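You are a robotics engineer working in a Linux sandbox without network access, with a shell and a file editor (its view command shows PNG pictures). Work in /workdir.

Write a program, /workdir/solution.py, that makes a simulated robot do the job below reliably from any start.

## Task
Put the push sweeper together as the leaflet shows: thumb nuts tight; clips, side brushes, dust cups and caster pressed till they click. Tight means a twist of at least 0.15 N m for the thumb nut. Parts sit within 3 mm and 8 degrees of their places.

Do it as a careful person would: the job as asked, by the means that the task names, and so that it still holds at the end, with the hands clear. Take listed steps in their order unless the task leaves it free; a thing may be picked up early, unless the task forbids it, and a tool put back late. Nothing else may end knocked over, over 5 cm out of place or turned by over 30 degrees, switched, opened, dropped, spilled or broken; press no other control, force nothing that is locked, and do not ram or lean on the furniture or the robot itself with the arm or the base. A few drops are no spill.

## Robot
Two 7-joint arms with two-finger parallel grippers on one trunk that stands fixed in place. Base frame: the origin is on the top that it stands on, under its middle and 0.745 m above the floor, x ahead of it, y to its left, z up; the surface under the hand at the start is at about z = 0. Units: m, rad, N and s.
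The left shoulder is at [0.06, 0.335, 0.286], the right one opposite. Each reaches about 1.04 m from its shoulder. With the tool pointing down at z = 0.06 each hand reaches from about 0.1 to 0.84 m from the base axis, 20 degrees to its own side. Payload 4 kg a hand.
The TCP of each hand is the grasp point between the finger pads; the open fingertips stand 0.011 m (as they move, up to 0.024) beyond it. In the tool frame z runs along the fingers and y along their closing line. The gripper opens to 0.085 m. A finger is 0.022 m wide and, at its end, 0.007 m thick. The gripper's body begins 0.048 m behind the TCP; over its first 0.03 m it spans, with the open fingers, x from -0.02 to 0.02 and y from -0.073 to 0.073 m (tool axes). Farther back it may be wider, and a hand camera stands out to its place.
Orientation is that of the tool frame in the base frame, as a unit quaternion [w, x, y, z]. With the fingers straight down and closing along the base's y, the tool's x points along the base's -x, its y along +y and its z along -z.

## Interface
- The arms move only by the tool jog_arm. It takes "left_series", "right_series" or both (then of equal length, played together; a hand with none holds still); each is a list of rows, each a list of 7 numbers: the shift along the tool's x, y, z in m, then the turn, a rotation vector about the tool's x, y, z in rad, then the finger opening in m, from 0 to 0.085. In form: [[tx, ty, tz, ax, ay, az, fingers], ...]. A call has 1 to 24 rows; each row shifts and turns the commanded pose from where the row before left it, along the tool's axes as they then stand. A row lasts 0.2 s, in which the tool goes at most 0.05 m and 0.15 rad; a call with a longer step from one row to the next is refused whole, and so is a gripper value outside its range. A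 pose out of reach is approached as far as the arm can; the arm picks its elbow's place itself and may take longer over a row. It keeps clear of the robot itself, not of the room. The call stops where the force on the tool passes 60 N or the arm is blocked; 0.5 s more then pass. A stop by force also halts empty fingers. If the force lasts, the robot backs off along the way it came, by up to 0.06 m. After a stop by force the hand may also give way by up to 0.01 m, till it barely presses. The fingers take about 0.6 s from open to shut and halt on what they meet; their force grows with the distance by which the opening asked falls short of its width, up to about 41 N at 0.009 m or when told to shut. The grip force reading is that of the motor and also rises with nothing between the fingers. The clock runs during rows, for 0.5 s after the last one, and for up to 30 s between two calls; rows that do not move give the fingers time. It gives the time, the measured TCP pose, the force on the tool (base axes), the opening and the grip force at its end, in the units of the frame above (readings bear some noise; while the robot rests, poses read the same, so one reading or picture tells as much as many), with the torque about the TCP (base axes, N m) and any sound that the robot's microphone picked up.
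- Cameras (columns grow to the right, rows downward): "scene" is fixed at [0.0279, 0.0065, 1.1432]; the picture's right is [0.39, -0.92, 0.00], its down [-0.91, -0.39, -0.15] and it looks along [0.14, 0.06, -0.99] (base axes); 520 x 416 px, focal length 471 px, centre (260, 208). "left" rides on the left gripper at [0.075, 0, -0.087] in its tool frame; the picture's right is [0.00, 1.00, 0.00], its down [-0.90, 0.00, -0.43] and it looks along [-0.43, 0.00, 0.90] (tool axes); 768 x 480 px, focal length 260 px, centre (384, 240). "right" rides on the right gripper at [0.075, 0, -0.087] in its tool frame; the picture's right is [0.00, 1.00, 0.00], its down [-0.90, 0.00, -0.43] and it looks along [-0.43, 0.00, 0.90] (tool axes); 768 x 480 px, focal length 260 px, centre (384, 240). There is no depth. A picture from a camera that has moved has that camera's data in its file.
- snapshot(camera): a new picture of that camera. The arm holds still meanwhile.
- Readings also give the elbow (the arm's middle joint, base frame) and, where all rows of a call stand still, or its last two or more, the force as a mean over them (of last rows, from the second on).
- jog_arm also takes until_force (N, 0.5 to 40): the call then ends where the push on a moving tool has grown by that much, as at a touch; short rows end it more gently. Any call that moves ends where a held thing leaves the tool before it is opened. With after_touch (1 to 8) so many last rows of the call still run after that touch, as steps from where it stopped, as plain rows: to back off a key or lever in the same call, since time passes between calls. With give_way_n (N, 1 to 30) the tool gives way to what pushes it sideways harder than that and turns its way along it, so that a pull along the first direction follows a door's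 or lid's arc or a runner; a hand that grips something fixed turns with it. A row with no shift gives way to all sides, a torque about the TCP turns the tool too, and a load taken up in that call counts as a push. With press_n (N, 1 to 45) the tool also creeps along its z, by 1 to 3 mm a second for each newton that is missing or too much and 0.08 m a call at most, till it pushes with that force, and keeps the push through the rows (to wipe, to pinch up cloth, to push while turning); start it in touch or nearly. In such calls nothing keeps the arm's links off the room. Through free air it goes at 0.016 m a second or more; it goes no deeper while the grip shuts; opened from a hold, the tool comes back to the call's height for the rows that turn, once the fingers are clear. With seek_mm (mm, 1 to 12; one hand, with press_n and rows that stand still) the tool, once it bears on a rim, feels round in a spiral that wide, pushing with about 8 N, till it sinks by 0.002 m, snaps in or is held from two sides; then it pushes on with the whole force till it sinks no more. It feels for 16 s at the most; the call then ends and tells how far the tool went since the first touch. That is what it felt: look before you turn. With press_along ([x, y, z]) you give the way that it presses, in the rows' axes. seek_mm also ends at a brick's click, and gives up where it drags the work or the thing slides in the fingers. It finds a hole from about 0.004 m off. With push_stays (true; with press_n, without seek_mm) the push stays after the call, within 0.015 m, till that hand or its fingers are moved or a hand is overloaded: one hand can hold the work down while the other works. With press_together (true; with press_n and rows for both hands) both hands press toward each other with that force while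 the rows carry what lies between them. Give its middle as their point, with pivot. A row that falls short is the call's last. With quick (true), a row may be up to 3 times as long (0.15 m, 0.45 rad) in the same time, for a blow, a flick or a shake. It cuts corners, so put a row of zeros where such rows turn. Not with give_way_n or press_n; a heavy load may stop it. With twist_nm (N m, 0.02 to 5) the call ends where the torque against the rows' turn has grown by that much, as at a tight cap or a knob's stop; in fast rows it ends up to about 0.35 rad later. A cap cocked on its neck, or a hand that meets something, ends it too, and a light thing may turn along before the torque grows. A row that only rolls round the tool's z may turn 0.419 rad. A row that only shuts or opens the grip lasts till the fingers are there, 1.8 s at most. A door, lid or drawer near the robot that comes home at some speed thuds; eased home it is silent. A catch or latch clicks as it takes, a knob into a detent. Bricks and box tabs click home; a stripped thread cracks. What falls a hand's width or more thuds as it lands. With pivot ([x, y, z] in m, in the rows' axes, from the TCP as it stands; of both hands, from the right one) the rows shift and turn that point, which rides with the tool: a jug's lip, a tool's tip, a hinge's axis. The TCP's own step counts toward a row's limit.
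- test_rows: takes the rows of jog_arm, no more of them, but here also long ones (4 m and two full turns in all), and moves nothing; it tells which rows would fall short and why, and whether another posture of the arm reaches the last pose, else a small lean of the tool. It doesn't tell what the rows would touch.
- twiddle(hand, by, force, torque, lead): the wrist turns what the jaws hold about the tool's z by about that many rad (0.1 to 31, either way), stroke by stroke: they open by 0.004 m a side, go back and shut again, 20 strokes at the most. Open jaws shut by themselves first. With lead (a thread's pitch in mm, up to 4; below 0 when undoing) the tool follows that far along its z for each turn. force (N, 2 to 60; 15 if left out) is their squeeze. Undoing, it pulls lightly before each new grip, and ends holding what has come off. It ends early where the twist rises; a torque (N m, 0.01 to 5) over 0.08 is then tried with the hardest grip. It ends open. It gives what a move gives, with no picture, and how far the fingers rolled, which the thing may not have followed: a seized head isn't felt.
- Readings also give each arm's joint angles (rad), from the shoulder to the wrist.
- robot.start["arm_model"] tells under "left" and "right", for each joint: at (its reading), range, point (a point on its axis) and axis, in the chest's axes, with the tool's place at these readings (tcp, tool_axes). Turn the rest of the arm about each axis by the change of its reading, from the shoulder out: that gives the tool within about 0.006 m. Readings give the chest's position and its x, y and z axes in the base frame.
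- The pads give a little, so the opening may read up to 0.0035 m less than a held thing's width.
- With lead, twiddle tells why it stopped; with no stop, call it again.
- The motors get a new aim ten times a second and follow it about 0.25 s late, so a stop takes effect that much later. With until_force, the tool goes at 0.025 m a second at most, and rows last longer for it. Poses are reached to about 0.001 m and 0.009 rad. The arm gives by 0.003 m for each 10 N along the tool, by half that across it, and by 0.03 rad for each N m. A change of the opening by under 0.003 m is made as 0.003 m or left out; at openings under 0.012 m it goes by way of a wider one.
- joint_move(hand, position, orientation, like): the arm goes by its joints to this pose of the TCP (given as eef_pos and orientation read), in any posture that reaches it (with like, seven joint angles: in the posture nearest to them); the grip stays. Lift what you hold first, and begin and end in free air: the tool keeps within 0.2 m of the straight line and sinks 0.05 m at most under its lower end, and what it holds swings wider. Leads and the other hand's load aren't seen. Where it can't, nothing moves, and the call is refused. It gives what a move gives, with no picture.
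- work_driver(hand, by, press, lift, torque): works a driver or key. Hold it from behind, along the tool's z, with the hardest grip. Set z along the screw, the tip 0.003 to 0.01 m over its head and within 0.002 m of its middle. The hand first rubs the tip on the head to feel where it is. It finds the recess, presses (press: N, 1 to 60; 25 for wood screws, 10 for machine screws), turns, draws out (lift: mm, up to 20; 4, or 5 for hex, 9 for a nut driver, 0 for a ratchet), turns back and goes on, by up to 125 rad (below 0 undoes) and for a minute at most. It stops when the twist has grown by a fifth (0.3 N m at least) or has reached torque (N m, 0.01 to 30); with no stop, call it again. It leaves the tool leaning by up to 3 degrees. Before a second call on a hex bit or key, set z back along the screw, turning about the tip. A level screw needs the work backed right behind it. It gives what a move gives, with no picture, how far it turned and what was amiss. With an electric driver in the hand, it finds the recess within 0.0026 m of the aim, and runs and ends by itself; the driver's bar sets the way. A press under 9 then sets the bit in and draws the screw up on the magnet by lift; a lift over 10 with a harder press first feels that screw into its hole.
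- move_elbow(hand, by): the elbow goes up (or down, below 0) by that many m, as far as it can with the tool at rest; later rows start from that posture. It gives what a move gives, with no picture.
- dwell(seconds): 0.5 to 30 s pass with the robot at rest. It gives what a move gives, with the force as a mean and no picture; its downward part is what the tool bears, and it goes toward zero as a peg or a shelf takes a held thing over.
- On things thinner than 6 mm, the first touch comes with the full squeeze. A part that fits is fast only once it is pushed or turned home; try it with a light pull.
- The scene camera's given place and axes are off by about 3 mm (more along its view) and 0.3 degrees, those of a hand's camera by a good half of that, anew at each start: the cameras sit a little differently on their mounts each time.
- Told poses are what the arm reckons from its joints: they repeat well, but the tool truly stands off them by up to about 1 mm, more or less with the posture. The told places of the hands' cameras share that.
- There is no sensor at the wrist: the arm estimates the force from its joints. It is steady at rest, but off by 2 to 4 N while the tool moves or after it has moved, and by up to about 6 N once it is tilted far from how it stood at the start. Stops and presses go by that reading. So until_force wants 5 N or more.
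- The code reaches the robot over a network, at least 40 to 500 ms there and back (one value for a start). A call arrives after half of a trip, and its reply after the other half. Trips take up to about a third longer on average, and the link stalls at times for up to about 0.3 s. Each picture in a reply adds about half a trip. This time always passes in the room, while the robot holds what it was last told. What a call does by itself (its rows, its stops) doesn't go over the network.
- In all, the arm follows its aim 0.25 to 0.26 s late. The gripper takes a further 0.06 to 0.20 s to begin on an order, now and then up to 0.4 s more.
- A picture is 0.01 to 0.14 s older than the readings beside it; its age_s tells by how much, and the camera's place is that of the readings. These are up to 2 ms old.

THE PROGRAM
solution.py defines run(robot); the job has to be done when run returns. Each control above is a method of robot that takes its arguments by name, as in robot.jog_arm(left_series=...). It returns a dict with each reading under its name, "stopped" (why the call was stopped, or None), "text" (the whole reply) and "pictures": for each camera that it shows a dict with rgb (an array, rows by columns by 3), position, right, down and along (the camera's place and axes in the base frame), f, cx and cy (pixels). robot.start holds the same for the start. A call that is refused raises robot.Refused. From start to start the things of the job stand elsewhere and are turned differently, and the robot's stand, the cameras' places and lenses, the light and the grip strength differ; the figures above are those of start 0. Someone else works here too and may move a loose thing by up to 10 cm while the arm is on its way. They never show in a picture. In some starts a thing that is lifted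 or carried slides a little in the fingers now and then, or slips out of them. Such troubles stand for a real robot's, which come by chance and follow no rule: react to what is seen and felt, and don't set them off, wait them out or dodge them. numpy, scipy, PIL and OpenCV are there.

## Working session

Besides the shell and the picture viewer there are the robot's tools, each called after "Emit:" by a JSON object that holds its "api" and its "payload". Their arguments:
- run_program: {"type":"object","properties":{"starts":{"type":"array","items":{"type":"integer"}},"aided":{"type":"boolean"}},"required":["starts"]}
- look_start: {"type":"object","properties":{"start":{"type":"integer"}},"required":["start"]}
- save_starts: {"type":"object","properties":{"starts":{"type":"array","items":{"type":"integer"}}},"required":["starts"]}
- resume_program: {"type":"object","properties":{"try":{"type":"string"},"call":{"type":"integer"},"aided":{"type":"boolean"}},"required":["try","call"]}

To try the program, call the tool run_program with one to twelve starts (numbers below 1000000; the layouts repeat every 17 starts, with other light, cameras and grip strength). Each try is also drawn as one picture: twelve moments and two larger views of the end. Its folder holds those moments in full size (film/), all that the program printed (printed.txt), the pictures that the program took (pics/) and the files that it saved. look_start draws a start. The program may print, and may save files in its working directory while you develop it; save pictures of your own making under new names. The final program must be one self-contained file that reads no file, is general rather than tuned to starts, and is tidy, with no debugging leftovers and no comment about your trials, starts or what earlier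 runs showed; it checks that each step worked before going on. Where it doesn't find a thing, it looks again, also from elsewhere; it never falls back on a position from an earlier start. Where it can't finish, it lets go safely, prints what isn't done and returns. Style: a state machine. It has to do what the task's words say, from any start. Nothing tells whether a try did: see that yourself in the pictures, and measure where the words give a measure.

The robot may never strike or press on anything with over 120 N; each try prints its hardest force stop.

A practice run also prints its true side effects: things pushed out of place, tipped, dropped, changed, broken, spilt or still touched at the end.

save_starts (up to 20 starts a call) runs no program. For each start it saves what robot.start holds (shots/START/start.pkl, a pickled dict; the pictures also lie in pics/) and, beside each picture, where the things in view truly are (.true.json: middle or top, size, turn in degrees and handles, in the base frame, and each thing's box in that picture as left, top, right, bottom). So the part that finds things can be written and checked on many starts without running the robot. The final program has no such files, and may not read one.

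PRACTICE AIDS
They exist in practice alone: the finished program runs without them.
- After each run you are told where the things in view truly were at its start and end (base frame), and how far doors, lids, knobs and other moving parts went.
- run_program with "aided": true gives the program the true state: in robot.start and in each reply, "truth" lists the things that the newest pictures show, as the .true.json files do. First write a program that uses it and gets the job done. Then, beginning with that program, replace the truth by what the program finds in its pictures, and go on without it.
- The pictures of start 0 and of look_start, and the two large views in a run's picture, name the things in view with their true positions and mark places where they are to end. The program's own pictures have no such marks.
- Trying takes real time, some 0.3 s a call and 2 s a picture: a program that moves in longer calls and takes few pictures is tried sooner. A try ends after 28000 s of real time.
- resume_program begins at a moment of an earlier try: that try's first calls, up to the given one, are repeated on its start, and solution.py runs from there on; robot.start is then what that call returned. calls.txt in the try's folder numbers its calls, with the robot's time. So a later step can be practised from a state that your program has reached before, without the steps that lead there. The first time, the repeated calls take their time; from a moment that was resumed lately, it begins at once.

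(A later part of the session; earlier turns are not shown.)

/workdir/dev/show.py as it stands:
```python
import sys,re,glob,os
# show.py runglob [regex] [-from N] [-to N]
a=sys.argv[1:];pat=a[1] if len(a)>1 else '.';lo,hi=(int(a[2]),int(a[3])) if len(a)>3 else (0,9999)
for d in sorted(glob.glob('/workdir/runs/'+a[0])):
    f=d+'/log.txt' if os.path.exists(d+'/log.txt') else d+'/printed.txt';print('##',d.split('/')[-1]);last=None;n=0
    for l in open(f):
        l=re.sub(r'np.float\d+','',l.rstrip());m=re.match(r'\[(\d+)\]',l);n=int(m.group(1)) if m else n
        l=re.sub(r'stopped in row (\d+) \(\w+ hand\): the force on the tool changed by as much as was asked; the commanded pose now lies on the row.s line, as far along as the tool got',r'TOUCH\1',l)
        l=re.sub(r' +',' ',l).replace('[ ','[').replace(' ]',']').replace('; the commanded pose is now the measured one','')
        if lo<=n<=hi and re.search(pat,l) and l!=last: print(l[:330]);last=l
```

Emit:
{"api": "run_program", "payload": {"starts": [74,62,55,46,47,48,49,50,52,58]}}

```text
start 74: the program ran to its end; ended at 2922 s after 1599 calls; force stops 0; side effects: none; picture: runs/023_start74/film.png
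truly, at the start (base frame, m): sweeper shell middle [0.249, -0.13, 0.023], turned -48.0 degrees; small gear middle [0.253, 0.082, 0.01], turned -37.0 degrees; middle gear middle [0.125, -0.27, 0.01], turned -69.0 degrees; large gear middle [0.048, -0.18, 0.019], turned -124.0 degrees; sweeper wheel middle [0.609, -0.244, 0.033], turned -45.0 degrees; small gear middle [0.525, -0.25, 0.01], turned -5.0 degrees; middle gear middle [0.423, -0.257, 0.01], turned -127.0 degrees; large gear middle [0.528, -0.511, 0.019], turned -115.0 degrees; sweeper wheel middle [0.646, -0.282, 0.033], turned -45.0 degrees; brush roller middle [0.534, -0.169, 0.033], turned -45.0 degrees; lint comb middle [0.073, 0.158, 0.019], turned 60.0 degrees; gear cover middle [0.369, -0.018, 0.013], turned -45.0 degrees; axle clip middle [-0.005, 0.188, 0.008], turned -169.0 degrees; dust cup middle [0.11, 0.065, 0.017], turned 56.0 degrees; thumb nut middle [-0.136, -0.019, 0.008], turned -176.0 degrees; side brush middle [0.223, 0.256, 0.009], turned -33.0 degrees
truly, at the end (base frame, m): sweeper shell middle [0.247, -0.129, 0.023], turned -49.0 degrees; small gear middle [0.31, -0.193, 0.021], turned 72.0 degrees; middle gear middle [0.219, -0.053, 0.021], turned 75.0 degrees; sweeper wheel middle [0.159, -0.057, 0.031], turned -49.0 degrees; middle gear middle [0.318, -0.168, 0.021], turned 5.0 degrees; large gear middle [0.35, -0.155, 0.03], turned -66.0 degrees; sweeper wheel middle [0.305, -0.225, 0.031], turned 131.0 degrees; brush roller middle [0.233, -0.142, 0.031], turned -49.0 degrees; lint comb middle [0.259, -0.119, 0.023], turned -49.0 degrees; gear cover middle [0.293, -0.089, 0.034], turned 131.0 degrees; axle clip middle [0.288, -0.205, 0.037], turned 131.0 degrees;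 dust cup middle [0.153, -0.125, 0.021], turned -49.0 degrees; thumb nut middle [0.276, -0.069, 0.045], turned -149.0 degrees; side brush middle [0.237, -0.015, 0.047], turned -3.0 degrees; axle clip middle [0.177, -0.077, 0.037], turned 131.0 degrees; dust cup middle [0.237, -0.223, 0.021], turned -49.0 degrees
14 msgs: SEARCH: the left arm finds no free way | the dust cup doesn't click | CHOOSE: no grasp on the dust cup can be reached | the sweeper is put together cpu 317

start 62: the program ran to its end; ended at 2344 s after 1277 calls; force stops 0; side effects: none; picture: runs/023_start62/film.png
truly, at the start (base frame, m): sweeper shell middle [0.244, -0.1, 0.023], turned -90.0 degrees; small gear middle [0.163, 0.415, 0.01], turned 162.0 degrees; middle gear middle [0.039, -0.149, 0.01], turned 98.0 degrees; large gear middle [0.186, 0.156, 0.019], turned 16.0 degrees; sweeper wheel middle [0.401, -0.444, 0.033], turned -89.0 degrees; middle gear middle [0.108, -0.239, 0.01], turned 89.0 degrees; large gear middle [0.191, -0.406, 0.019], turned -65.0 degrees; sweeper wheel middle [0.401, -0.497, 0.033], turned -89.0 degrees; brush roller middle [0.399, -0.338, 0.033], turned -89.0 degrees; lint comb middle [0.163, 0.299, 0.019], turned -123.0 degrees; gear cover middle [0.387, -0.105, 0.013], turned -89.0 degrees; axle clip middle [0.006, 0.081, 0.008], turned 131.0 degrees; dust cup middle [0.302, 0.122, 0.017], turned 85.0 degrees; thumb nut middle [0.371, 0.088, 0.008], turned -19.0 degrees; side brush middle [0.484, 0.163, 0.009], turned 154.0 degrees; axle clip middle [0.27, -0.458, 0.008], turned -165.0 degrees
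truly, at the end (base frame, m): sweeper shell middle [0.244, -0.098, 0.023], turned -94.0 degrees; small gear middle [0.244, -0.188, 0.021], turned 152.0 degrees; middle gear middle [0.277, -0.024, 0.021], turned -133.0 degrees; large gear middle [0.299, -0.189, 0.03], turned 73.0 degrees; sweeper wheel middle [0.232, 0.014, 0.031], turned -95.0 degrees; small gear middle [0.256, -0.009, 0.021], turned 118.0 degrees; middle gear middle [0.267, -0.176, 0.021], turned 59.0 degrees; large gear middle [0.31, -0.015, 0.03], turned -1.0 degrees; sweeper wheel middle [0.217, -0.209, 0.031], turned 87.0 degrees; brush roller middle [0.225, -0.097, 0.031], turned 86.0 degrees; lint comb middle [0.259, -0.099, 0.023], turned -93.0 degrees; gear cover middle [0.305, -0.103, 0.034], turned -94.0 degrees; axle clip middle [0.22, -0.181, 0.037], turned -94.0 degrees; dust cup middle [0.179, -0.03, 0.021], turned -94.0 degrees; thumb nut middle [0.303, -0.129, 0.045], turned 129.0 degrees; side brush middle [0.292, -0.184, 0.047], turned 57.0 degrees
1 msgs: the sweeper is put together cpu 178

start 55: the program ran to its end; ended at 1970 s after 1223 calls; force stops 0; side effects: none; picture: runs/023_start55/film.png
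truly, at the start (base frame, m): sweeper shell middle [0.268, -0.048, 0.023], turned -87.0 degrees; small gear middle [0.327, 0.344, 0.01], turned 80.0 degrees; middle gear middle [0.416, 0.303, 0.01], turned 125.0 degrees; large gear middle [0.162, 0.418, 0.019], turned -177.0 degrees; sweeper wheel middle [0.451, -0.395, 0.033], turned -90.0 degrees; small gear middle [0.334, -0.247, 0.01], turned -58.0 degrees; middle gear middle [0.129, -0.241, 0.01], turned -180.0 degrees; sweeper wheel middle [0.449, -0.448, 0.033], turned -90.0 degrees; brush roller middle [0.451, -0.289, 0.033], turned -90.0 degrees; lint comb middle [0.316, 0.226, 0.019], turned 23.0 degrees; gear cover middle [0.46, -0.071, 0.013], turned -94.0 degrees; axle clip middle [0.433, 0.245, 0.008], turned -162.0 degrees; dust cup middle [0.339, 0.144, 0.017], turned -15.0 degrees; thumb nut middle [0.26, 0.169, 0.008], turned -156.0 degrees; side brush middle [0.455, 0.124, 0.009], turned 12.0 degrees; axle clip middle [0.163, -0.337, 0.008], turned 133.0 degrees
truly, at the end (base frame, m): sweeper shell middle [0.261, -0.049, 0.023], turned -89.0 degrees; small gear middle [0.265, 0.041, 0.021], turned -88.0 degrees; middle gear middle [0.288, 0.027, 0.021], turned 157.0 degrees; large gear middle [0.32, 0.039, 0.03], turned -89.0 degrees; sweeper wheel middle [0.24, 0.063, 0.031], turned -89.0 degrees; small gear middle [0.268, -0.139, 0.021], turned -111.0 degrees; middle gear middle [0.29, -0.125, 0.021], turned 147.0 degrees; large gear middle [0.323, -0.135, 0.03], turned 91.0 degrees; sweeper wheel middle [0.243, -0.161, 0.031], turned -89.0 degrees; brush roller middle [0.241, -0.05, 0.031], turned 91.0 degrees; lint comb middle [0.276, -0.049, 0.023], turned -89.0 degrees; gear cover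 middle [0.322, -0.048, 0.034], turned -89.0 degrees; axle clip middle [0.241, 0.035, 0.037], turned 91.0 degrees; dust cup middle [0.193, -0.115, 0.021], turned -89.0 degrees; thumb nut middle [0.322, -0.021, 0.045], turned -81.0 degrees; side brush middle [0.329, 0.041, 0.047], turned -74.0 degrees
1 msgs: the sweeper is put together cpu 185

start 46: the program ran to its end; ended at 1846 s after 1159 calls; force stops 0; side effects: none; picture: runs/023_start46/film.png
truly, at the start (base frame, m): sweeper shell middle [0.289, -0.072, 0.023], turned -90.0 degrees; small gear middle [0.149, 0.125, 0.01], turned -150.0 degrees; middle gear middle [0.371, 0.224, 0.01], turned 149.0 degrees; large gear middle [0.062, 0.217, 0.019], turned 93.0 degrees; sweeper wheel middle [0.452, -0.374, 0.033], turned -94.0 degrees; small gear middle [0.306, -0.554, 0.01], turned 132.0 degrees; middle gear middle [0.6, -0.32, 0.01], turned 162.0 degrees; large gear middle [0.095, -0.078, 0.019], turned 13.0 degrees; sweeper wheel middle [0.447, -0.426, 0.033], turned -94.0 degrees; brush roller middle [0.461, -0.268, 0.033], turned -94.0 degrees; lint comb middle [0.493, 0.319, 0.019], turned 7.0 degrees; gear cover middle [0.457, 0.069, 0.013], turned -95.0 degrees; axle clip middle [0.285, 0.354, 0.008], turned 19.0 degrees; dust cup middle [0.274, 0.137, 0.017], turned -180.0 degrees; side brush middle [0.162, 0.237, 0.009], turned -31.0 degrees; axle clip middle [0.488, -0.483, 0.008], turned 105.0 degrees
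truly, at the end (base frame, m): sweeper shell middle [0.289, -0.071, 0.023], turned -93.0 degrees; small gear middle [0.301, 0.019, 0.021], turned 14.0 degrees; middle gear middle [0.322, 0.004, 0.021], turned 68.0 degrees; large gear middle [0.346, -0.16, 0.03], turned 71.0 degrees; sweeper wheel middle [0.264, -0.181, 0.031], turned -93.0 degrees; small gear middle [0.29, -0.161, 0.021], turned 24.0 degrees; middle gear middle [0.313, -0.148, 0.021], turned -35.0 degrees; large gear middle [0.355, 0.012, 0.03], turned 147.0 degrees; sweeper wheel middle [0.277, 0.043, 0.031], turned -93.0 degrees; brush roller middle [0.271, -0.069, 0.031], turned 86.0 degrees; lint comb middle [0.305, -0.071, 0.023], turned 87.0 degrees; gear cover middle [0.35, -0.074, 0.034], turned 87.0 degrees; axle clip middle [0.275, 0.015, 0.037], turned 87.0 degrees; dust cup middle [0.217, -0.131, 0.021], turned -93.0 degrees; thumb nut middle [0.349, -0.101, 0.045], turned -174.0 degrees; side brush middle [0.355, -0.161, 0.047], turned -93.0 degrees
1 msgs: the sweeper is put together cpu 166

start 47: the program ran to its end; ended at 1953 s after 1253 calls; force stops 0; side effects: none; picture: runs/023_start47/film.png
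truly, at the start (base frame, m): sweeper shell middle [0.258, 0.137, 0.023], turned -90.0 degrees; small gear middle [0.339, 0.415, 0.01], turned -17.0 degrees; middle gear middle [0.086, 0.478, 0.01], turned 78.0 degrees; large gear middle [0.251, 0.545, 0.019], turned 81.0 degrees; sweeper wheel middle [0.441, -0.228, 0.033], turned -84.0 degrees; small gear middle [0.569, -0.241, 0.01], turned -129.0 degrees; middle gear middle [0.301, -0.128, 0.01], turned 137.0 degrees; large gear middle [0.066, -0.21, 0.019], turned -38.0 degrees; sweeper wheel middle [0.445, -0.281, 0.033], turned -84.0 degrees; brush roller middle [0.431, -0.123, 0.033], turned -84.0 degrees; lint comb middle [0.324, 0.572, 0.019], turned -86.0 degrees; gear cover middle [0.42, 0.141, 0.013], turned -103.0 degrees; axle clip middle [0.407, 0.58, 0.008], turned -64.0 degrees; dust cup middle [0.217, 0.422, 0.017], turned 170.0 degrees; thumb nut middle [0.277, 0.643, 0.008], turned 133.0 degrees; side brush middle [0.469, 0.437, 0.009], turned 161.0 degrees
truly, at the end (base frame, m): sweeper shell middle [0.25, 0.141, 0.023], turned -93.0 degrees; small gear middle [0.251, 0.051, 0.021], turned 109.0 degrees; middle gear middle [0.283, 0.215, 0.021], turned -32.0 degrees; sweeper wheel middle [0.238, 0.254, 0.031], turned -93.0 degrees; small gear middle [0.261, 0.231, 0.021], turned -31.0 degrees; middle gear middle [0.274, 0.064, 0.021], turned 21.0 degrees; large gear middle [0.306, 0.051, 0.03], turned -130.0 degrees; sweeper wheel middle [0.225, 0.03, 0.031], turned -93.0 degrees; brush roller middle [0.231, 0.142, 0.031], turned -93.0 degrees; lint comb middle [0.266, 0.14, 0.023], turned -93.0 degrees; gear cover middle [0.311, 0.138, 0.034], turned 86.0 degrees; axle clip middle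 [0.226, 0.058, 0.037], turned 87.0 degrees; dust cup middle [0.185, 0.209, 0.021], turned -93.0 degrees; thumb nut middle [0.313, 0.164, 0.045], turned 17.0 degrees; side brush middle [0.298, 0.054, 0.047], turned 72.0 degrees; axle clip middle [0.236, 0.226, 0.037], turned -93.0 degrees
3 msgs: SEARCH: there is no room to take a look | ALIGN: the thumb nut has slipped out | the sweeper is put together cpu 183

start 48: the program ran to its end; ended at 3118 s after 1499 calls; force stops 0; side effects: none; picture: runs/023_start48/film.png
truly, at the start (base frame, m): sweeper shell middle [0.303, -0.136, 0.023], turned -90.0 degrees; small gear middle [0.051, 0.097, 0.01], turned 159.0 degrees; middle gear middle [0.328, 0.232, 0.01], turned -47.0 degrees; large gear middle [0.105, -0.125, 0.019], turned 57.0 degrees; sweeper wheel middle [0.451, -0.464, 0.033], turned -94.0 degrees; small gear middle [0.548, -0.48, 0.01], turned 34.0 degrees; middle gear middle [0.161, -0.355, 0.01], turned 36.0 degrees; large gear middle [0.045, -0.216, 0.019], turned -27.0 degrees; sweeper wheel middle [0.446, -0.517, 0.033], turned -94.0 degrees; brush roller middle [0.458, -0.358, 0.033], turned -94.0 degrees; lint comb middle [0.173, 0.348, 0.019], turned -70.0 degrees; gear cover middle [0.463, -0.148, 0.013], turned -89.0 degrees; axle clip middle [0.402, 0.2, 0.008], turned -24.0 degrees; dust cup middle [0.106, 0.205, 0.017], turned 176.0 degrees; thumb nut middle [0.101, 0.133, 0.008], turned 104.0 degrees; side brush middle [0.41, 0.068, 0.009], turned 3.0 degrees
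truly, at the end (base frame, m): sweeper shell middle [0.287, -0.139, 0.023], turned -94.0 degrees; small gear middle [0.286, -0.229, 0.021], turned -50.0 degrees; middle gear middle [0.321, -0.065, 0.021], turned 124.0 degrees; large gear middle [0.354, -0.057, 0.03], turned 141.0 degrees; sweeper wheel middle [0.277, -0.025, 0.031], turned -94.0 degrees; small gear middle [0.3, -0.049, 0.021], turned 177.0 degrees; middle gear middle [0.309, -0.217, 0.021], turned 80.0 degrees; large gear middle [0.341, -0.23, 0.03], turned 3.0 degrees; sweeper wheel middle [0.26, -0.249, 0.031], turned -94.0 degrees; brush roller middle [0.268, -0.137, 0.031], turned 86.0 degrees; lint comb middle [0.303, -0.14, 0.023], turned 86.0 degrees; gear cover middle [0.347, -0.144, 0.034], turned 86.0 degrees; axle clip middle [0.275, -0.053, 0.037], turned -95.0 degrees; dust cup middle [0.223, -0.069, 0.021], turned -94.0 degrees; thumb nut middle [0.35, -0.117, 0.045], turned -61.0 degrees; side brush middle [0.353, -0.048, 0.047], turned 10.0 degrees
5 msgs: GRASP: the small gear is no longer where it was | the wheel doesn't sit in its place | the side brush doesn't sit in its place | the sweeper is put together cpu 253

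start 49: the program ran to its end; ended at 2536 s after 1532 calls; force stops 0; side effects: none; picture: runs/023_start49/film.png
truly, at the start (base frame, m): sweeper shell middle [0.29, -0.252, 0.023], turned -87.0 degrees; small gear middle [0.126, 0.083, 0.01], turned -156.0 degrees; middle gear middle [0.152, -0.263, 0.01], turned -95.0 degrees; large gear middle [0.233, 0.105, 0.019], turned 49.0 degrees; sweeper wheel middle [0.451, -0.61, 0.033], turned -85.0 degrees; small gear middle [0.259, -0.548, 0.01], turned -85.0 degrees; middle gear middle [0.018, -0.419, 0.01], turned 64.0 degrees; large gear middle [0.339, -0.469, 0.019], turned -166.0 degrees; sweeper wheel middle [0.455, -0.662, 0.033], turned -85.0 degrees; brush roller middle [0.441, -0.504, 0.033], turned -85.0 degrees; lint comb middle [0.299, 0.06, 0.019], turned -86.0 degrees; gear cover middle [0.448, -0.252, 0.013], turned -93.0 degrees; axle clip middle [0.563, 0.057, 0.008], turned -72.0 degrees; dust cup middle [0.109, -0.081, 0.017], turned 109.0 degrees; thumb nut middle [0.217, 0.011, 0.008], turned -41.0 degrees; side brush middle [0.368, 0.035, 0.009], turned -3.0 degrees
truly, at the end (base frame, m): sweeper shell middle [0.281, -0.245, 0.023], turned -91.0 degrees; small gear middle [0.285, -0.335, 0.021], turned -145.0 degrees; middle gear middle [0.308, -0.321, 0.021], turned -118.0 degrees; large gear middle [0.341, -0.333, 0.03], turned -87.0 degrees; sweeper wheel middle [0.264, -0.132, 0.031], turned 89.0 degrees; small gear middle [0.289, -0.155, 0.021], turned -165.0 degrees; middle gear middle [0.311, -0.169, 0.021], turned 19.0 degrees; large gear middle [0.344, -0.159, 0.03], turned 133.0 degrees; sweeper wheel middle [0.26, -0.357, 0.031], turned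 88.0 degrees; brush roller middle [0.263, -0.243, 0.031], turned -91.0 degrees; lint comb middle [0.297, -0.245, 0.023], turned -91.0 degrees; gear cover middle [0.343, -0.246, 0.034], turned -91.0 degrees; axle clip middle [0.26, -0.329, 0.037], turned -92.0 degrees; dust cup middle [0.214, -0.179, 0.021], turned -91.0 degrees; thumb nut middle [0.343, -0.219, 0.045], turned 171.0 degrees; side brush middle [0.345, -0.341, 0.047], turned -151.0 degrees
6 msgs: GRASP: the cover has slipped out | the side brush doesn't sit in its place | GRASP: the dust cup has slipped out | the sweeper is put together cpu 192

start 50: the program ran to its end; ended at 2074 s after 1222 calls; force stops 0; side effects: none; picture: runs/023_start50/film.png
truly, at the start (base frame, m): sweeper shell middle [0.3, -0.144, 0.023], turned -91.0 degrees; small gear middle [0.352, 0.283, 0.01], turned 127.0 degrees; middle gear middle [0.155, -0.225, 0.01], turned 138.0 degrees; large gear middle [0.31, 0.215, 0.019], turned -144.0 degrees; sweeper wheel middle [0.457, -0.499, 0.033], turned -91.0 degrees; small gear middle [0.523, -0.441, 0.01], turned -148.0 degrees; large gear middle [0.205, -0.342, 0.019], turned -48.0 degrees; sweeper wheel middle [0.455, -0.551, 0.033], turned -91.0 degrees; brush roller middle [0.458, -0.393, 0.033], turned -91.0 degrees; lint comb middle [0.117, 0.134, 0.019], turned 149.0 degrees; gear cover middle [0.451, -0.125, 0.013], turned -94.0 degrees; axle clip middle [0.308, 0.393, 0.008], turned -98.0 degrees; dust cup middle [0.335, 0.092, 0.017], turned -180.0 degrees; thumb nut middle [0.132, 0.215, 0.008], turned 8.0 degrees; side brush middle [0.443, 0.103, 0.009], turned -83.0 degrees; axle clip middle [0.303, -0.52, 0.008], turned 128.0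 degrees
truly, at the end (base frame, m): sweeper shell middle [0.3, -0.145, 0.023], turned -94.0 degrees; small gear middle [0.299, -0.235, 0.021], turned 72.0 degrees; middle gear middle [0.333, -0.071, 0.021], turned 127.0 degrees; large gear middle [0.367, -0.063, 0.03], turned 140.0 degrees; sweeper wheel middle [0.288, -0.032, 0.031], turned -94.0 degrees; small gear middle [0.312, -0.056, 0.021], turned 93.0 degrees; middle gear middle [0.322, -0.223, 0.021], turned 79.0 degrees; large gear middle [0.354, -0.236, 0.03], turned -159.0 degrees; sweeper wheel middle [0.273, -0.256, 0.031], turned 86.0 degrees; brush roller middle [0.281, -0.143, 0.031], turned 86.0 degrees; lint comb middle [0.315, -0.146, 0.023], turned -94.0 degrees; gear cover middle [0.361, -0.15, 0.034], turned -94.0 degrees; axle clip middle [0.275, -0.228, 0.037], turned 86.0 degrees; dust cup middle [0.226, -0.204, 0.021], turned -94.0 degrees; thumb nut middle [0.363, -0.123, 0.045], turned -152.0 degrees; side brush middle [0.365, -0.054, 0.047], turned 11.0 degrees
2 msgs: GRASP: the large gear has slipped out | the sweeper is put together cpu 182

start 52: the program ran to its end; ended at 2444 s after 1325 calls; force stops 0; side effects: none; picture: runs/023_start52/film.png
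truly, at the start (base frame, m): sweeper shell middle [0.304, -0.167, 0.023], turned -88.0 degrees; small gear middle [0.451, 0.109, 0.01], turned 105.0 degrees; middle gear middle [0.304, 0.394, 0.01], turned -98.0 degrees; large gear middle [0.441, 0.336, 0.019], turned -122.0 degrees; sweeper wheel middle [0.456, -0.476, 0.033], turned -88.0 degrees; middle gear middle [0.562, -0.576, 0.01], turned -153.0 degrees; large gear middle [0.383, -0.663, 0.019], turned 64.0 degrees; sweeper wheel middle [0.456, -0.529, 0.033], turned -88.0 degrees; brush roller middle [0.453, -0.37, 0.033], turned -88.0 degrees; lint comb middle [0.436, 0.01, 0.019], turned 178.0 degrees; gear cover middle [0.451, -0.152, 0.013], turned -91.0 degrees; axle clip middle [0.339, 0.248, 0.008], turned 56.0 degrees; dust cup middle [0.256, 0.094, 0.017], turned 39.0 degrees; side brush middle [0.141, 0.219, 0.009], turned 101.0 degrees; axle clip middle [0.294, -0.344, 0.008], turned -161.0 degrees; dust cup middle [0.112, -0.212, 0.017], turned -34.0 degrees
truly, at the end (base frame, m): sweeper shell middle [0.303, -0.174, 0.023], turned -92.0 degrees; small gear middle [0.313, -0.084, 0.021], turned 37.0 degrees; middle gear middle [0.334, -0.099, 0.021], turned -104.0 degrees; large gear middle [0.368, -0.09, 0.03], turned 160.0 degrees; sweeper wheel middle [0.289, -0.061, 0.031], turned -93.0 degrees; small gear middle [0.306, -0.264, 0.021], turned -60.0 degrees; middle gear middle [0.329, -0.251, 0.021], turned 64.0 degrees; large gear middle [0.361, -0.262, 0.03], turned -19.0 degrees; sweeper wheel middle [0.28, -0.286, 0.031], turned 88.0 degrees; brush roller middle [0.284, -0.172, 0.031], turned 88.0 degrees; lint comb middle [0.319, -0.175, 0.023], turned -92.0 degrees; gear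 cover middle [0.364, -0.177, 0.034], turned -92.0 degrees; axle clip middle [0.288, -0.089, 0.037], turned -92.0 degrees; dust cup middle [0.237, -0.107, 0.021], turned -92.0 degrees; thumb nut middle [0.366, -0.149, 0.045], turned 90.0 degrees; side brush middle [0.376, -0.088, 0.047], turned -78.0 degrees
3 msgs: GRASP: the fingers don't find the middle gear as it was seen | the side brush doesn't sit in its place | the sweeper is put together cpu 192

start 58: the program ran to its end; ended at 2250 s after 1228 calls; force stops 0; side effects: none; picture: runs/023_start58/film.png
truly, at the start (base frame, m): sweeper shell middle [0.25, 0.113, 0.023], turned -91.0 degrees; small gear middle [0.063, 0.151, 0.01], turned 68.0 degrees; middle gear middle [0.371, 0.456, 0.01], turned -64.0 degrees; large gear middle [0.119, 0.492, 0.019], turned 19.0 degrees; sweeper wheel middle [0.395, -0.231, 0.033], turned -88.0 degrees; small gear middle [0.166, -0.095, 0.01], turned 4.0 degrees; middle gear middle [0.094, -0.003, 0.01], turned 85.0 degrees; large gear middle [0.026, -0.148, 0.019], turned -26.0 degrees; sweeper wheel middle [0.395, -0.283, 0.033], turned -88.0 degrees; brush roller middle [0.392, -0.124, 0.033], turned -88.0 degrees; lint comb middle [0.345, 0.612, 0.019], turned 40.0 degrees; gear cover middle [0.4, 0.1, 0.013], turned -90.0 degrees; axle clip middle [0.006, 0.251, 0.008], turned -75.0 degrees; dust cup middle [0.148, 0.616, 0.017], turned 22.0 degrees; thumb nut middle [0.335, 0.392, 0.008], turned -107.0 degrees; side brush middle [0.333, 0.307, 0.009], turned 1.0 degrees
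truly, at the end (base frame, m): sweeper shell middle [0.258, 0.122, 0.023], turned -94.0 degrees; small gear middle [0.27, 0.211, 0.021], turned -132.0 degrees; middle gear middle [0.281, 0.045, 0.021], turned 9.0 degrees; large gear middle [0.314, 0.032, 0.03], turned -103.0 degrees; sweeper wheel middle [0.246, 0.235, 0.031], turned -94.0 degrees; small gear middle [0.258, 0.032, 0.021], turned 90.0 degrees; middle gear middle [0.291, 0.196, 0.021], turned 31.0 degrees; large gear middle [0.325, 0.205, 0.03], turned 140.0 degrees; sweeper wheel middle [0.232, 0.011, 0.031], turned -94.0 degrees; brush roller middle [0.239, 0.124, 0.031], turned 86.0 degrees; lint comb middle [0.274, 0.121, 0.023], turned 86.0 degrees; gear cover middle [0.319, 0.118, 0.034], turned -94.0 degrees; axle clip middle [0.245, 0.208, 0.037], turned -94.0 degrees; dust cup middle [0.185, 0.062, 0.021], turned -94.0 degrees; thumb nut middle [0.321, 0.145, 0.045], turned -72.0 degrees; side brush middle [0.333, 0.209, 0.047], turned -64.0 degrees
1 msgs: the sweeper is put together cpu 192
```

```bash
cd /workdir; ls runs/023_start74 runs/023_start74/film; for s in 74 47 48 49 50 52; do echo == $s; grep -n '!!' runs/023_start$s/log.txt | cut -c1-150; done; cat dev/log.py
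```

```text
runs/023_start74:
calls.txt
film
film.png
log.pkl
log.txt
pics
printed.txt
solution.py

runs/023_start74/film:
00_0s.png
01_59s.png
02_145s.png
03_268s.png
04_422s.png
05_660s.png
06_1066s.png
07_1315s.png
08_1628s.png
09_2005s.png
10_2468s.png
11_2922s.png
== 74
152:[228] !! GRASP: the large gear is no longer where it was
189:[282] !! ALIGN: the comb has slipped out
466:[818] !! SET_ASIDE: the left arm finds no free way
469:[819] !! SET_ASIDE: the left arm finds no free way
472:[820] !! SET_ASIDE: the left arm finds no free way
475:[821] !! SET_ASIDE: the left arm finds no free way
478:[822] !! SET_ASIDE: the left arm finds no free way
481:[823] !! SET_ASIDE: the left arm finds no free way
484:[824] !! SET_ASIDE: the left arm finds no free way
640:[1216] !! GRASP: the caster has slipped out
645:[1220] !! SEARCH: the left arm finds no free way
749:[1405] !! the dust cup doesn't click
756:[1411] !! CHOOSE: no grasp on the dust cup can be reached
861:[1597] !! the sweeper is put together
== 47
213:[313] !! SEARCH: there is no room to take a look
329:[492] !! ALIGN: the thumb nut has slipped out
613:[1253] !! the sweeper is put together
== 48
55:[81] !! GRASP: the small gear is no longer where it was
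278:[415] !! the wheel doesn't sit in its place
525:[1086] !! the side brush doesn't sit in its place
549:[1121] !! the side brush doesn't sit in its place
770:[1498] !! the sweeper is put together
== 49
80:[111] !! GRASP: the middle gear is no longer where it was
182:[275] !! ALIGN: the large gear has slipped out
345:[522] !! GRASP: the cover has slipped out
576:[1252] !! the side brush doesn't sit in its place
717:[1483] !! GRASP: the dust cup has slipped out
751:[1532] !! the sweeper is put together
== 50
123:[196] !! GRASP: the large gear has slipped out
587:[1222] !! the sweeper is put together
== 52
94:[150] !! GRASP: the fingers don't find the middle gear as it was seen
498:[1075] !! the side brush doesn't sit in its place
643:[1325] !! the sweeper is put together
import pickle, time as _time, traceback
LOG={'views':[],'calls':[]}
np.set_printoptions(suppress=True,linewidth=200,precision=3)
import builtins
_F=open('log.txt','w');_SHOWN=[]
def dbg(*a): builtins.print(f'[{len(LOG["calls"])}]',*a,file=_F,flush=True)
def print(*a): dbg('!!',*a);_SHOWN.append(' '.join(map(str,a))[:70])
_call=Arm.call
def _logged_call(self,control,aim=None,**a):
    try: r=_call(self,control,aim,**a)
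    except Slip: LOG['calls'].append((control,a,{k:v for k,v in self.reading.items() if k not in('pictures','arm_model')}));raise
    LOG['calls'].append((control,a,{k:v for k,v in r.items() if k not in('pictures',)}))
    for l in r['text'].split('\n'):
        if l.startswith('heard'): dbg('   ',l)
    return r
Arm.call=_logged_call
_view_of=Arm.view_of
def _logged_view(self,picture):
    room=self.room
    LOG['views'].append(dict(n=len(LOG['calls']),side=self.side,mount=self.mount,reading={k:v for k,v in self.reading.items() if k not in('pictures','arm_model','text')},
        shell=room.shell and room.shell.frame,leaflet=room.leaflet and room.leaflet.frame,pos=picture['position'],open={k.name:len(v) for k,v in room.open_places.items()},bounds=room.bounds.copy(),on_table=room.on_table,stands=[(next(k.name for k in KINDS if k.stand is t.shape),t.frame) for t in room.stands],
        parts=[(p.kind.name,p.frame,p.fitted,p.score,p.seen_from,p.evidence,p.eyes,p.studied,p.askew) for p in room.parts],load=self.load and (self.load.kind.name,self.load.frame)))
    v=_view_of(self,picture); v.n=len(LOG['calls']); return v
Arm.view_of=_logged_view
_run=run
def run(robot):
    LOG['start']={k:v for k,v in robot.start.items() if k!='pictures'}
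    try: _run(robot)
    except Exception: dbg(traceback.format_exc());builtins.print(traceback.format_exc()[-500:])
    pickle.dump(LOG,open('log.pkl','wb')); builtins.print(len(_SHOWN),'msgs:',' | '.join(list(dict.fromkeys(_SHOWN))[-4:]),'cpu',round(_time.process_time()))
```

View /workdir/runs/023_start74/film.png

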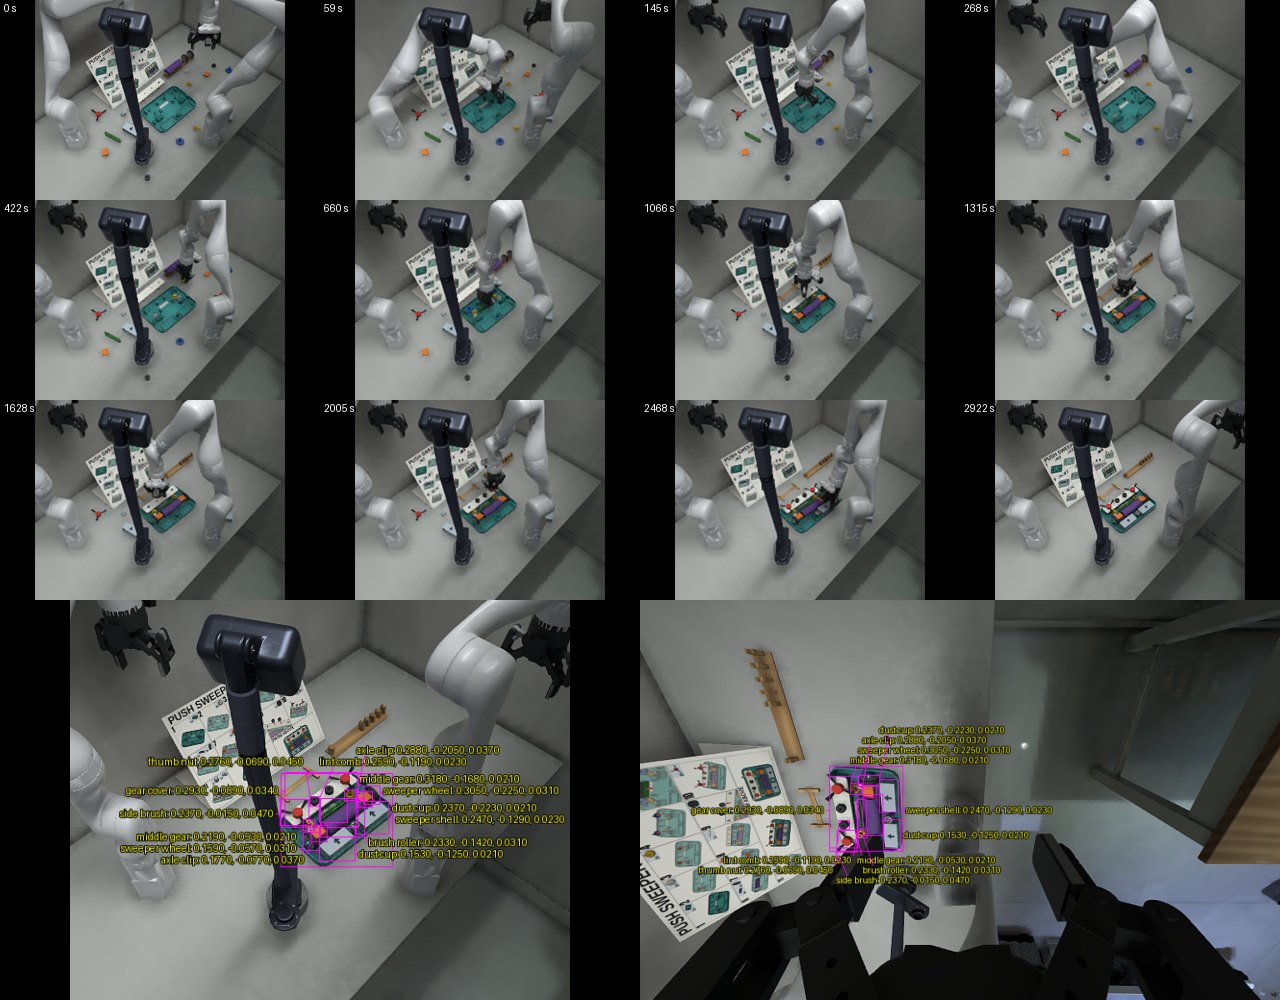

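```bash
cd /workdir; sed -n '405,500p' runs/023_start74/log.txt | grep -v felt | cut -c1-170; grep -c felt runs/023_start*/log.txt; grep felt runs/023_start74/log.txt | awk '{if($4>l)l=$4; if($5>f)f=$5} END{print l,f}'
```

```text
[780] REFUSED left [2.463 0.564 0.002 1.847 0.738 1.281 0.475] [2.462 0.569 0.    1.841 0.754 1.286 0.484] [-0.073 -0.037  0.197] other [ 0.    -0.155  0.005  1.377  0.  
[806]   notice ['thumb n0.96']
[806]   seen 0.96 True [ 1.91 -1.62 -0.  ] [-0.   0.  -0.5]
[806] GRASP 1445.5
[808]   close 0.95 [-0.19  0.16 -0.01] [0.  0.  0.6]
[817]   width 24.8 missed [ 0.17  0.05 -0.29] [-0.1  0.  -0.1] [-0.3 -1.4 -1.1]
[818] SET_ASIDE 1461.2
[818] !! SET_ASIDE: the left arm finds no free way
[818] RECOVER 1461.2
[819] SET_ASIDE 1470.6
[819] !! SET_ASIDE: the left arm finds no free way
[819] RECOVER 1470.6
[820] SET_ASIDE 1480.2
[820] !! SET_ASIDE: the left arm finds no free way
[820] RECOVER 1480.2
[821] SET_ASIDE 1490.2
[821] !! SET_ASIDE: the left arm finds no free way
[821] RECOVER 1490.2
[822] SET_ASIDE 1500.0
[822] !! SET_ASIDE: the left arm finds no free way
[822] RECOVER 1500.0
[823] SET_ASIDE 1510.1
[823] !! SET_ASIDE: the left arm finds no free way
[823] RECOVER 1510.1
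[824] SET_ASIDE 1520.0
[824] !! SET_ASIDE: the left arm finds no free way
[824] RECOVER 1520.0
[825] SET_ASIDE 1530.1
[833]   load 0.87 0.87 [0.  0.  0.1] 0.4 24.8 
[833]   notice ['caster0.56^']
[842]   notice ['dust cu0.87', 'thumb n0.89', 'caster0.56^']
[842] CHOOSE 1565.0
[849]   located thumb nut 0.88 [0.18  0.05  0.008] up [ 0.003 -0.004  1.   ] 
[849] CHOOSE 1582.6
[849] PLAN thumb nut right 0.4 [0.061 0.027 0.037] [0.18  0.05  0.008] w 25.2 lean 0 0
[849] APPROACH 1582.6
[853]   notice ['dust cu0.89', 'thumb n0.93', 'caster0.65^']
[853]   seen 0.93 True [0. 0. 0.] [0. 0. 0.]
[853] GRASP 1597.4
[855]   close 0.84 [-0.61  0.75 -0.02] [ 0.  -0.   0.9]
runs/023_start46/log.txt:4
runs/023_start47/log.txt:5
runs/023_start48/log.txt:11
runs/023_start49/log.txt:8
runs/023_start50/log.txt:5
runs/023_start52/log.txt:1
runs/023_start55/log.txt:3
runs/023_start58/log.txt:0
runs/023_start62/log.txt:6
runs/023_start74/log.txt:75
0.9 2.7
```

```bash
cd /workdir; sed -n '632,665p;725,800p' runs/023_start74/log.txt | grep -v felt | cut -c1-170
```

```text
[1202] CHOOSE 2138.8
[1202] PLAN caster right 5.56 staged [0.213 0.112 0.012] w 22.0 lean 14 65
[1202] APPROACH 2138.8
[1204]   notice ['dust cu0.90', 'caster0.56^']
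[1204]   seen 0.56 True [0. 0. 0.] [0. 0. 0.]
[1204] GRASP 2147.8
[1206]   close 0.53 [-0.02  0.1   0.31] [-1.4 -0.   0. ]
[1215]   width 23.1 missed [-0.04 -0.11  0.13] [-0.  -0.1 -0. ] [-1.   1.3  2.4]
[1216] !! GRASP: the caster has slipped out
[1216] RECOVER 2163.5
[1220]   notice ['dust cu0.88', 'caster0.49^']
[1220] CHOOSE 2167.8
[1220] SEARCH 2167.8
[1220] !! SEARCH: the left arm finds no free way
[1220] RECOVER 2167.8
[1220] CHOOSE 2167.8
[1220] SEARCH 2167.8
[1222]   notice ['dust cu0.81', 'dust cu0.55^', 'caster0.48^', 'caster0.48^']
[1222] CHOOSE 2182.2
[1222] SEARCH 2182.2
[1228]   located caster 0.43 [0.228 0.083 0.012] up [-1.     0.    -0.002] 
[1228] CHOOSE 2203.4
[1228] PLAN caster right 6.3 staged [0.228 0.083 0.012] w 22.0 lean 15 65
[1228] APPROACH 2203.4
[1230]   missed caster [0.135 0.036 0.011] 0.08
[1230]   notice ['caster0.60^']
[1230]   seen 0.6 True [0. 0. 0.] [0. 0. 0.]
[1230] GRASP 2216.3
[1232]   close 0.52 [ 0.   -0.98 -0.11] [-0.4  0.  -0. ]
[1241]   width 22.9 missed [ 0.2   0.08 -0.05] [-0.2  0.2  0.1] [-0.4  1.8  3. ]
[1242] SET_ASIDE 2232.1
[1245]   load 0.47 0.65 [-0.  -0.1 -3.4] 4.7 22.9 SLID
[1245]   notice ['dust cu0.86']
[1245] SET_ASIDE 2240.8
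[1362]   settled 0.9 [-0.6  0.   0.4] [-0.   2.9  0.1]
[1362]   seat [1.43 0.1  0.67] [-0.2 -2.9  0.2]
[1367]     blocked 1.5 [ 1.4 -0.5  6.2] to go 5.3
[1368]   insert 1 gap 5.8 [ 0.2 -0.8] [ 0.6 -0.8  6. ]
[1370]   load 0.84 0.84 [-0.3 -0.   0.1] 2.4 39.9 
[1370]   settled 0.87 [-0.6 -0.   0.5] [-0.1  2.7  0.2]
[1370]   seat [ 1.5  -0.11 -0.  ] [-0.1 -2.8  0. ]
[1375]     blocked 1.4 [-0.6 -1.6  5.4] to go 5.2
[1376]   insert 2 gap 5.7 [-0.2 -1.3] [-0.5 -0.1  4.5]
[1378]   load 0.82 0.78 [-0.5  0.   0.1] 2.2 39.9 
[1378]   settled 0.84 [-0.2 -0.   1.1] [0.3 0.1 0. ]
[1378]   seat [-0.09  0.28  1.04] [ 0.4 -0.2  0.2]
[1384]     blocked 2.7 [ 0.5 -3.4 11.1] to go 2.8
[1385]   insert 3 gap 3.4 [-0.1  0.1] [0.6 0.2 5.7]
[1386]   push 18 gap 3.1 [-0.1  0.6 19.3] False
[1387]   push 30 gap 3.1 [-0.5  1.2 28.9] False
[1387] RELEASE 2468.1
[1391] CHECK 2474.6
[1392]   placed dust cup 1 [0.84 0.8 ] [0.05 1.55 3.93] [ 3.8 -0.1  0.2]
[1392] PRESS 2474.6
[1398]     blocked 3.1 [-2.1 -0.6  8. ] to go 3.1
[1400]   press 25 [ 0.27 -0.04 -2.8 ] [-0.  -0.4 -0.1] [-3.3  0.4 24. ] False
[1401]   press 35 [ 0.16 -0.03 -2.72] [-0.  -0.5 -0.1] [-4.3  0.1 36.2] False
[1402]   press 45 [ 0.03  0.08 -2.53] [ 0.1 -0.8 -0.1] [-3.6 -0.5 45.4] False
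[1405] !! the dust cup doesn't click
[1405] CHOOSE 2497.5
[1405] SEARCH 2497.5
[1407]   shell 0.86 0.52 [-0.01 -0.49  0.24] [ 0.1 -0.2  0.1]
[1409]   shell 0.87 0.49 [0.16 0.52 0.28] [ 0.1 -0.1  0. ]
[1411]   located dust cup 0.74 [ 0.234 -0.221  0.027] up [-0.071  0.118  0.99 ] askew
[1411] CHOOSE 2519.2
[1411] !! CHOOSE: no grasp on the dust cup can be reached
[1411] RECOVER 2519.2
[1411] CHOOSE 2519.2
[1417]   located dust cup 0.84 [ 0.183 -0.419  0.017] up [-0.007  0.011 -1.   ] 
[1417] CHOOSE 2556.8
[1419]   shell 0.92 0.53 [ 0.88 -0.84  0.13] [ 0.2 -0.1 -0. ]
[1423]   located dust cup 0.79 [ 0.235 -0.219  0.026] up [-0.002  0.121  0.993] askew
[1423] CHOOSE 2577.8
[1423] PLAN dust cup left 3.84 staged [ 0.235 -0.219  0.026] w 40.0 lean 8 15
[1423] APPROACH 2577.8
[1428]   notice ['dust cu0.53^']
[1428]   seen 0 True [0. 0. 0.] [0. 0. 0.]
[1428] CHOOSE 2607.1
[1428] PLAN dust cup left 3.96 staged [ 0.235 -0.219  0.026] w 40.0 lean 7 0
[1428] APPROACH 2607.1
[1430]   notice []
[1430]   seen 0 True [0. 0. 0.] [0. 0. 0.]
[1430] GRASP 2618.2
[1432]   close 0.83 [-0.03 -0.33 -0.86] [-0.5 -0.2  0.1]
[1442]   width 39.9 missed [-0.16  0.1   0.46] [-0.  -0.  -0.1] [ 1.1 -0.5 -0.5]
[1443] SET_ASIDE 2635.3
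[1445]   load 0.81 0.82 [-0.2 -0.1  0.7] 0.5 39.9 
[1445]   settled 0.79 [-0.6 -0.1  1.1] [0.1 0.2 0. ]
[1445]   notice []
[1454]   notice ['dust cu0.85']
[1454] CHOOSE 2651.7
[1461]   located dust cup 0.83 [0.181 0.11  0.016] up [ 0.001 -0.002  1.   ] 
[1461] CHOOSE 2665.7
[1461] PLAN dust cup left 1.11 [-0.069  0.064  0.004] [0.181 0.11  0.016] w 40.0 lean 10 10
[1461] APPROACH 2665.7
[1463]   notice ['dust cu0.87']
[1463]   seen 0.87 True [0. 0. 0.] [0. 0. 0.]
[1463] GRASP 2673.4
[1465]   close 0.87 [-0.39  0.12  0.09] [-0.   0.  -0.2]
[1474]   width 39.9 missed [0.56 0.41 0.32] [ 0.  -0.1  0.1] [ 0.1 -0.4 -2.2]
[1475] ALIGN 2690.2
[1477]   load 0.87 0.86 [-0.2 -0.2  0.5] 0.5 39.9 
[1477]   settled 0.87 [-0.4 -0.2  0.6] [-0.1  0.5  0.2]
[1477]   seat [-1.53  1.1   0.97] [ 0.1 -0.5  0.2]
[1479]   load 0.81 0.81 [ 0. -0. -0.] 0.1 39.9 
[1479]   settled 0.81 [ 0.1 -0.  -0.1] [-0.1  0.  -0.1]
[1479]   seat [ 0.27  0.08 -0.3 ] [-0.2 -0.1 -0.2]
[1479] INSERT 2696.0
[1485]   insert 0 gap 0.8 [0.  0.1] [-0.7 -1.1  0.8]
[1486]     heard: snap
```

```bash
cd /workdir; python dev/show.py '023_start74' '.' 1335 1363 | cut -c1-170; echo; sed -n '262,300p' runs/023_start48/log.txt | cut -c1-150
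```

```text
## 023_start74
[1337] notice ['dust cu0.91']
[1337] seen 0.91 True [0.54 0.45 -0.] [-0. -0. -0.2]
[1337] GRASP 2403.4
[1339] close 0.84 [-0.22 -0.1 -0.27] [-0. -0. -0.3]
[1348] width 39.9 missed [-0.6 0.39 -0.44] [-0.1 0. 0.] [-0.7 1.5 0.2]
[1349] ALIGN 2420.1
[1352] load 0.88 0.88 [0.3 0.1 -1.1] 0.4 39.9
[1352] settled 0.88 [0.3 0.1 -1.3] [-0.2 -0.4 -0.3]
[1352] seat [1.56 -1.53 -1.83] [-0.1 0.3 -0.3]
[1354] load 0.89 0.9 [0. -0. 0.4] 0.6 39.9
[1354] settled 0.9 [0. 0.1 0.4] [0.5 -0.5 0.2]
[1354] seat [-0.51 -0.19 0.38] [0.4 0.3 0.3]
[1354] INSERT 2427.5
[1359] blocked 1.8 [2.2 -3.2 4.9] to go 5.3
[1360] insert 0 gap 5.7 [0. 0.4] [-0.7 0.6 0.7]
[1362] load 0.87 0.88 [-0.4 0. -0.2] 2.5 39.9
[1362] settled 0.9 [-0.6 0. 0.4] [-0. 2.9 0.1]
[1362] seat [1.43 0.1 0.67] [-0.2 -2.9 0.2]

[379]   notice ['thumb n0.90', 'wheel0.58']
[379]   seen 0.58 True [0. 0. 0.] [0. 0. 0.]
[379] GRASP 865.3
[381]   close 0.55 [ 0.18  0.27 -0.07] [ 0.  -0.   0.7]
[390]   width 13.9 missed [-0.11  0.2  -0.18] [-0.1 -0.2 -0. ] [ 1.6 -2.  -0.9]
[391] ALIGN 884.9
[393]   load 0.61 0.61 [ 0.  -0.   0.3] 1.6 13.9 
[393]   seat [-0.21  0.38  0.17] [-0. -0. -0.]
[395]   load 0.63 0.65 [-0.  -0.   0.3] 1.9 13.9 
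[395]   seat [ 0.07 -0.02 -0.26] [-0. -0.  0.]
[395] INSERT 890.3
[405]   insert 0 gap 1.4 [0.2 0. ] [ 1.8 -1.1 -0.9]
[405] RELEASE 905.6
[408] CHECK 910.8
[409]   placed wheel 1 [0.65 0.68] [-1.64  0.04  8.55] [-1.1 -0.   0.5]
[415]   placed wheel 3 [0.41 0.53 0.52 0.45] [-0.39  0.65  3.12] [-0.1  0.2  0.6]
[415] !! the wheel doesn't sit in its place
[415] CHOOSE 924.0
[415] PLAN wheel left 1.44 [-0.019 -0.112  0.031] [ 0.284 -0.247  0.034] w 14.0 lean 10 0
[415] APPROACH 924.0
[419]   notice ['dust cu0.75^', 'thumb n0.89', 'thumb n0.87']
[419]   seen 0 True [0. 0. 0.] [0. 0. 0.]
[419] GRASP 936.3
[421]   close 0.63 [ 1.26 -0.23  0.21] [ 0.1 -0.  -0.6]
[430]   width 13.9 missed [-0.57  0.04  0.6 ] [ 0.  -0.  -0.1] [ 1.4 -0.3 -1.5]
[431] ALIGN 956.7
[433]   load 0.55 0.66 [ 1.   0.2 -0. ] 2.8 13.9 
[433]   seat [-0.04  0.07  0.15] [-0.   0.   0.1]
[435]   load 0.58 0.63 [1.1 0.2 0. ] 2.2 13.9 
[435]   seat [ 0.23 -0.03 -0.13] [-0. -0. -0.]
[435] INSERT 960.8
[445]     blocked 2.0 [1.4 0.7 4.3] to go 2.0
[446]   insert 0 gap 2.6 [-0.  -0.3] [-0.9 -1.8  0.9]
[448]   load 0.52 0.58 [1.  0.1 0. ] 2.5 13.9 
[448]   seat [-2.12 -0.32 -0.12] [-0.   0.   0.5]
[459]   insert 1 gap 2.5 [ 0.4 -0.6] [-0.8  0.4  1.1]
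[459] RELEASE 996.8
[462] CHECK 1003.1
[463]   placed wheel 1 [0.54 0.54] [ 0.19 -0.19 -0.35] [-0.5 -0.   0.9]
```

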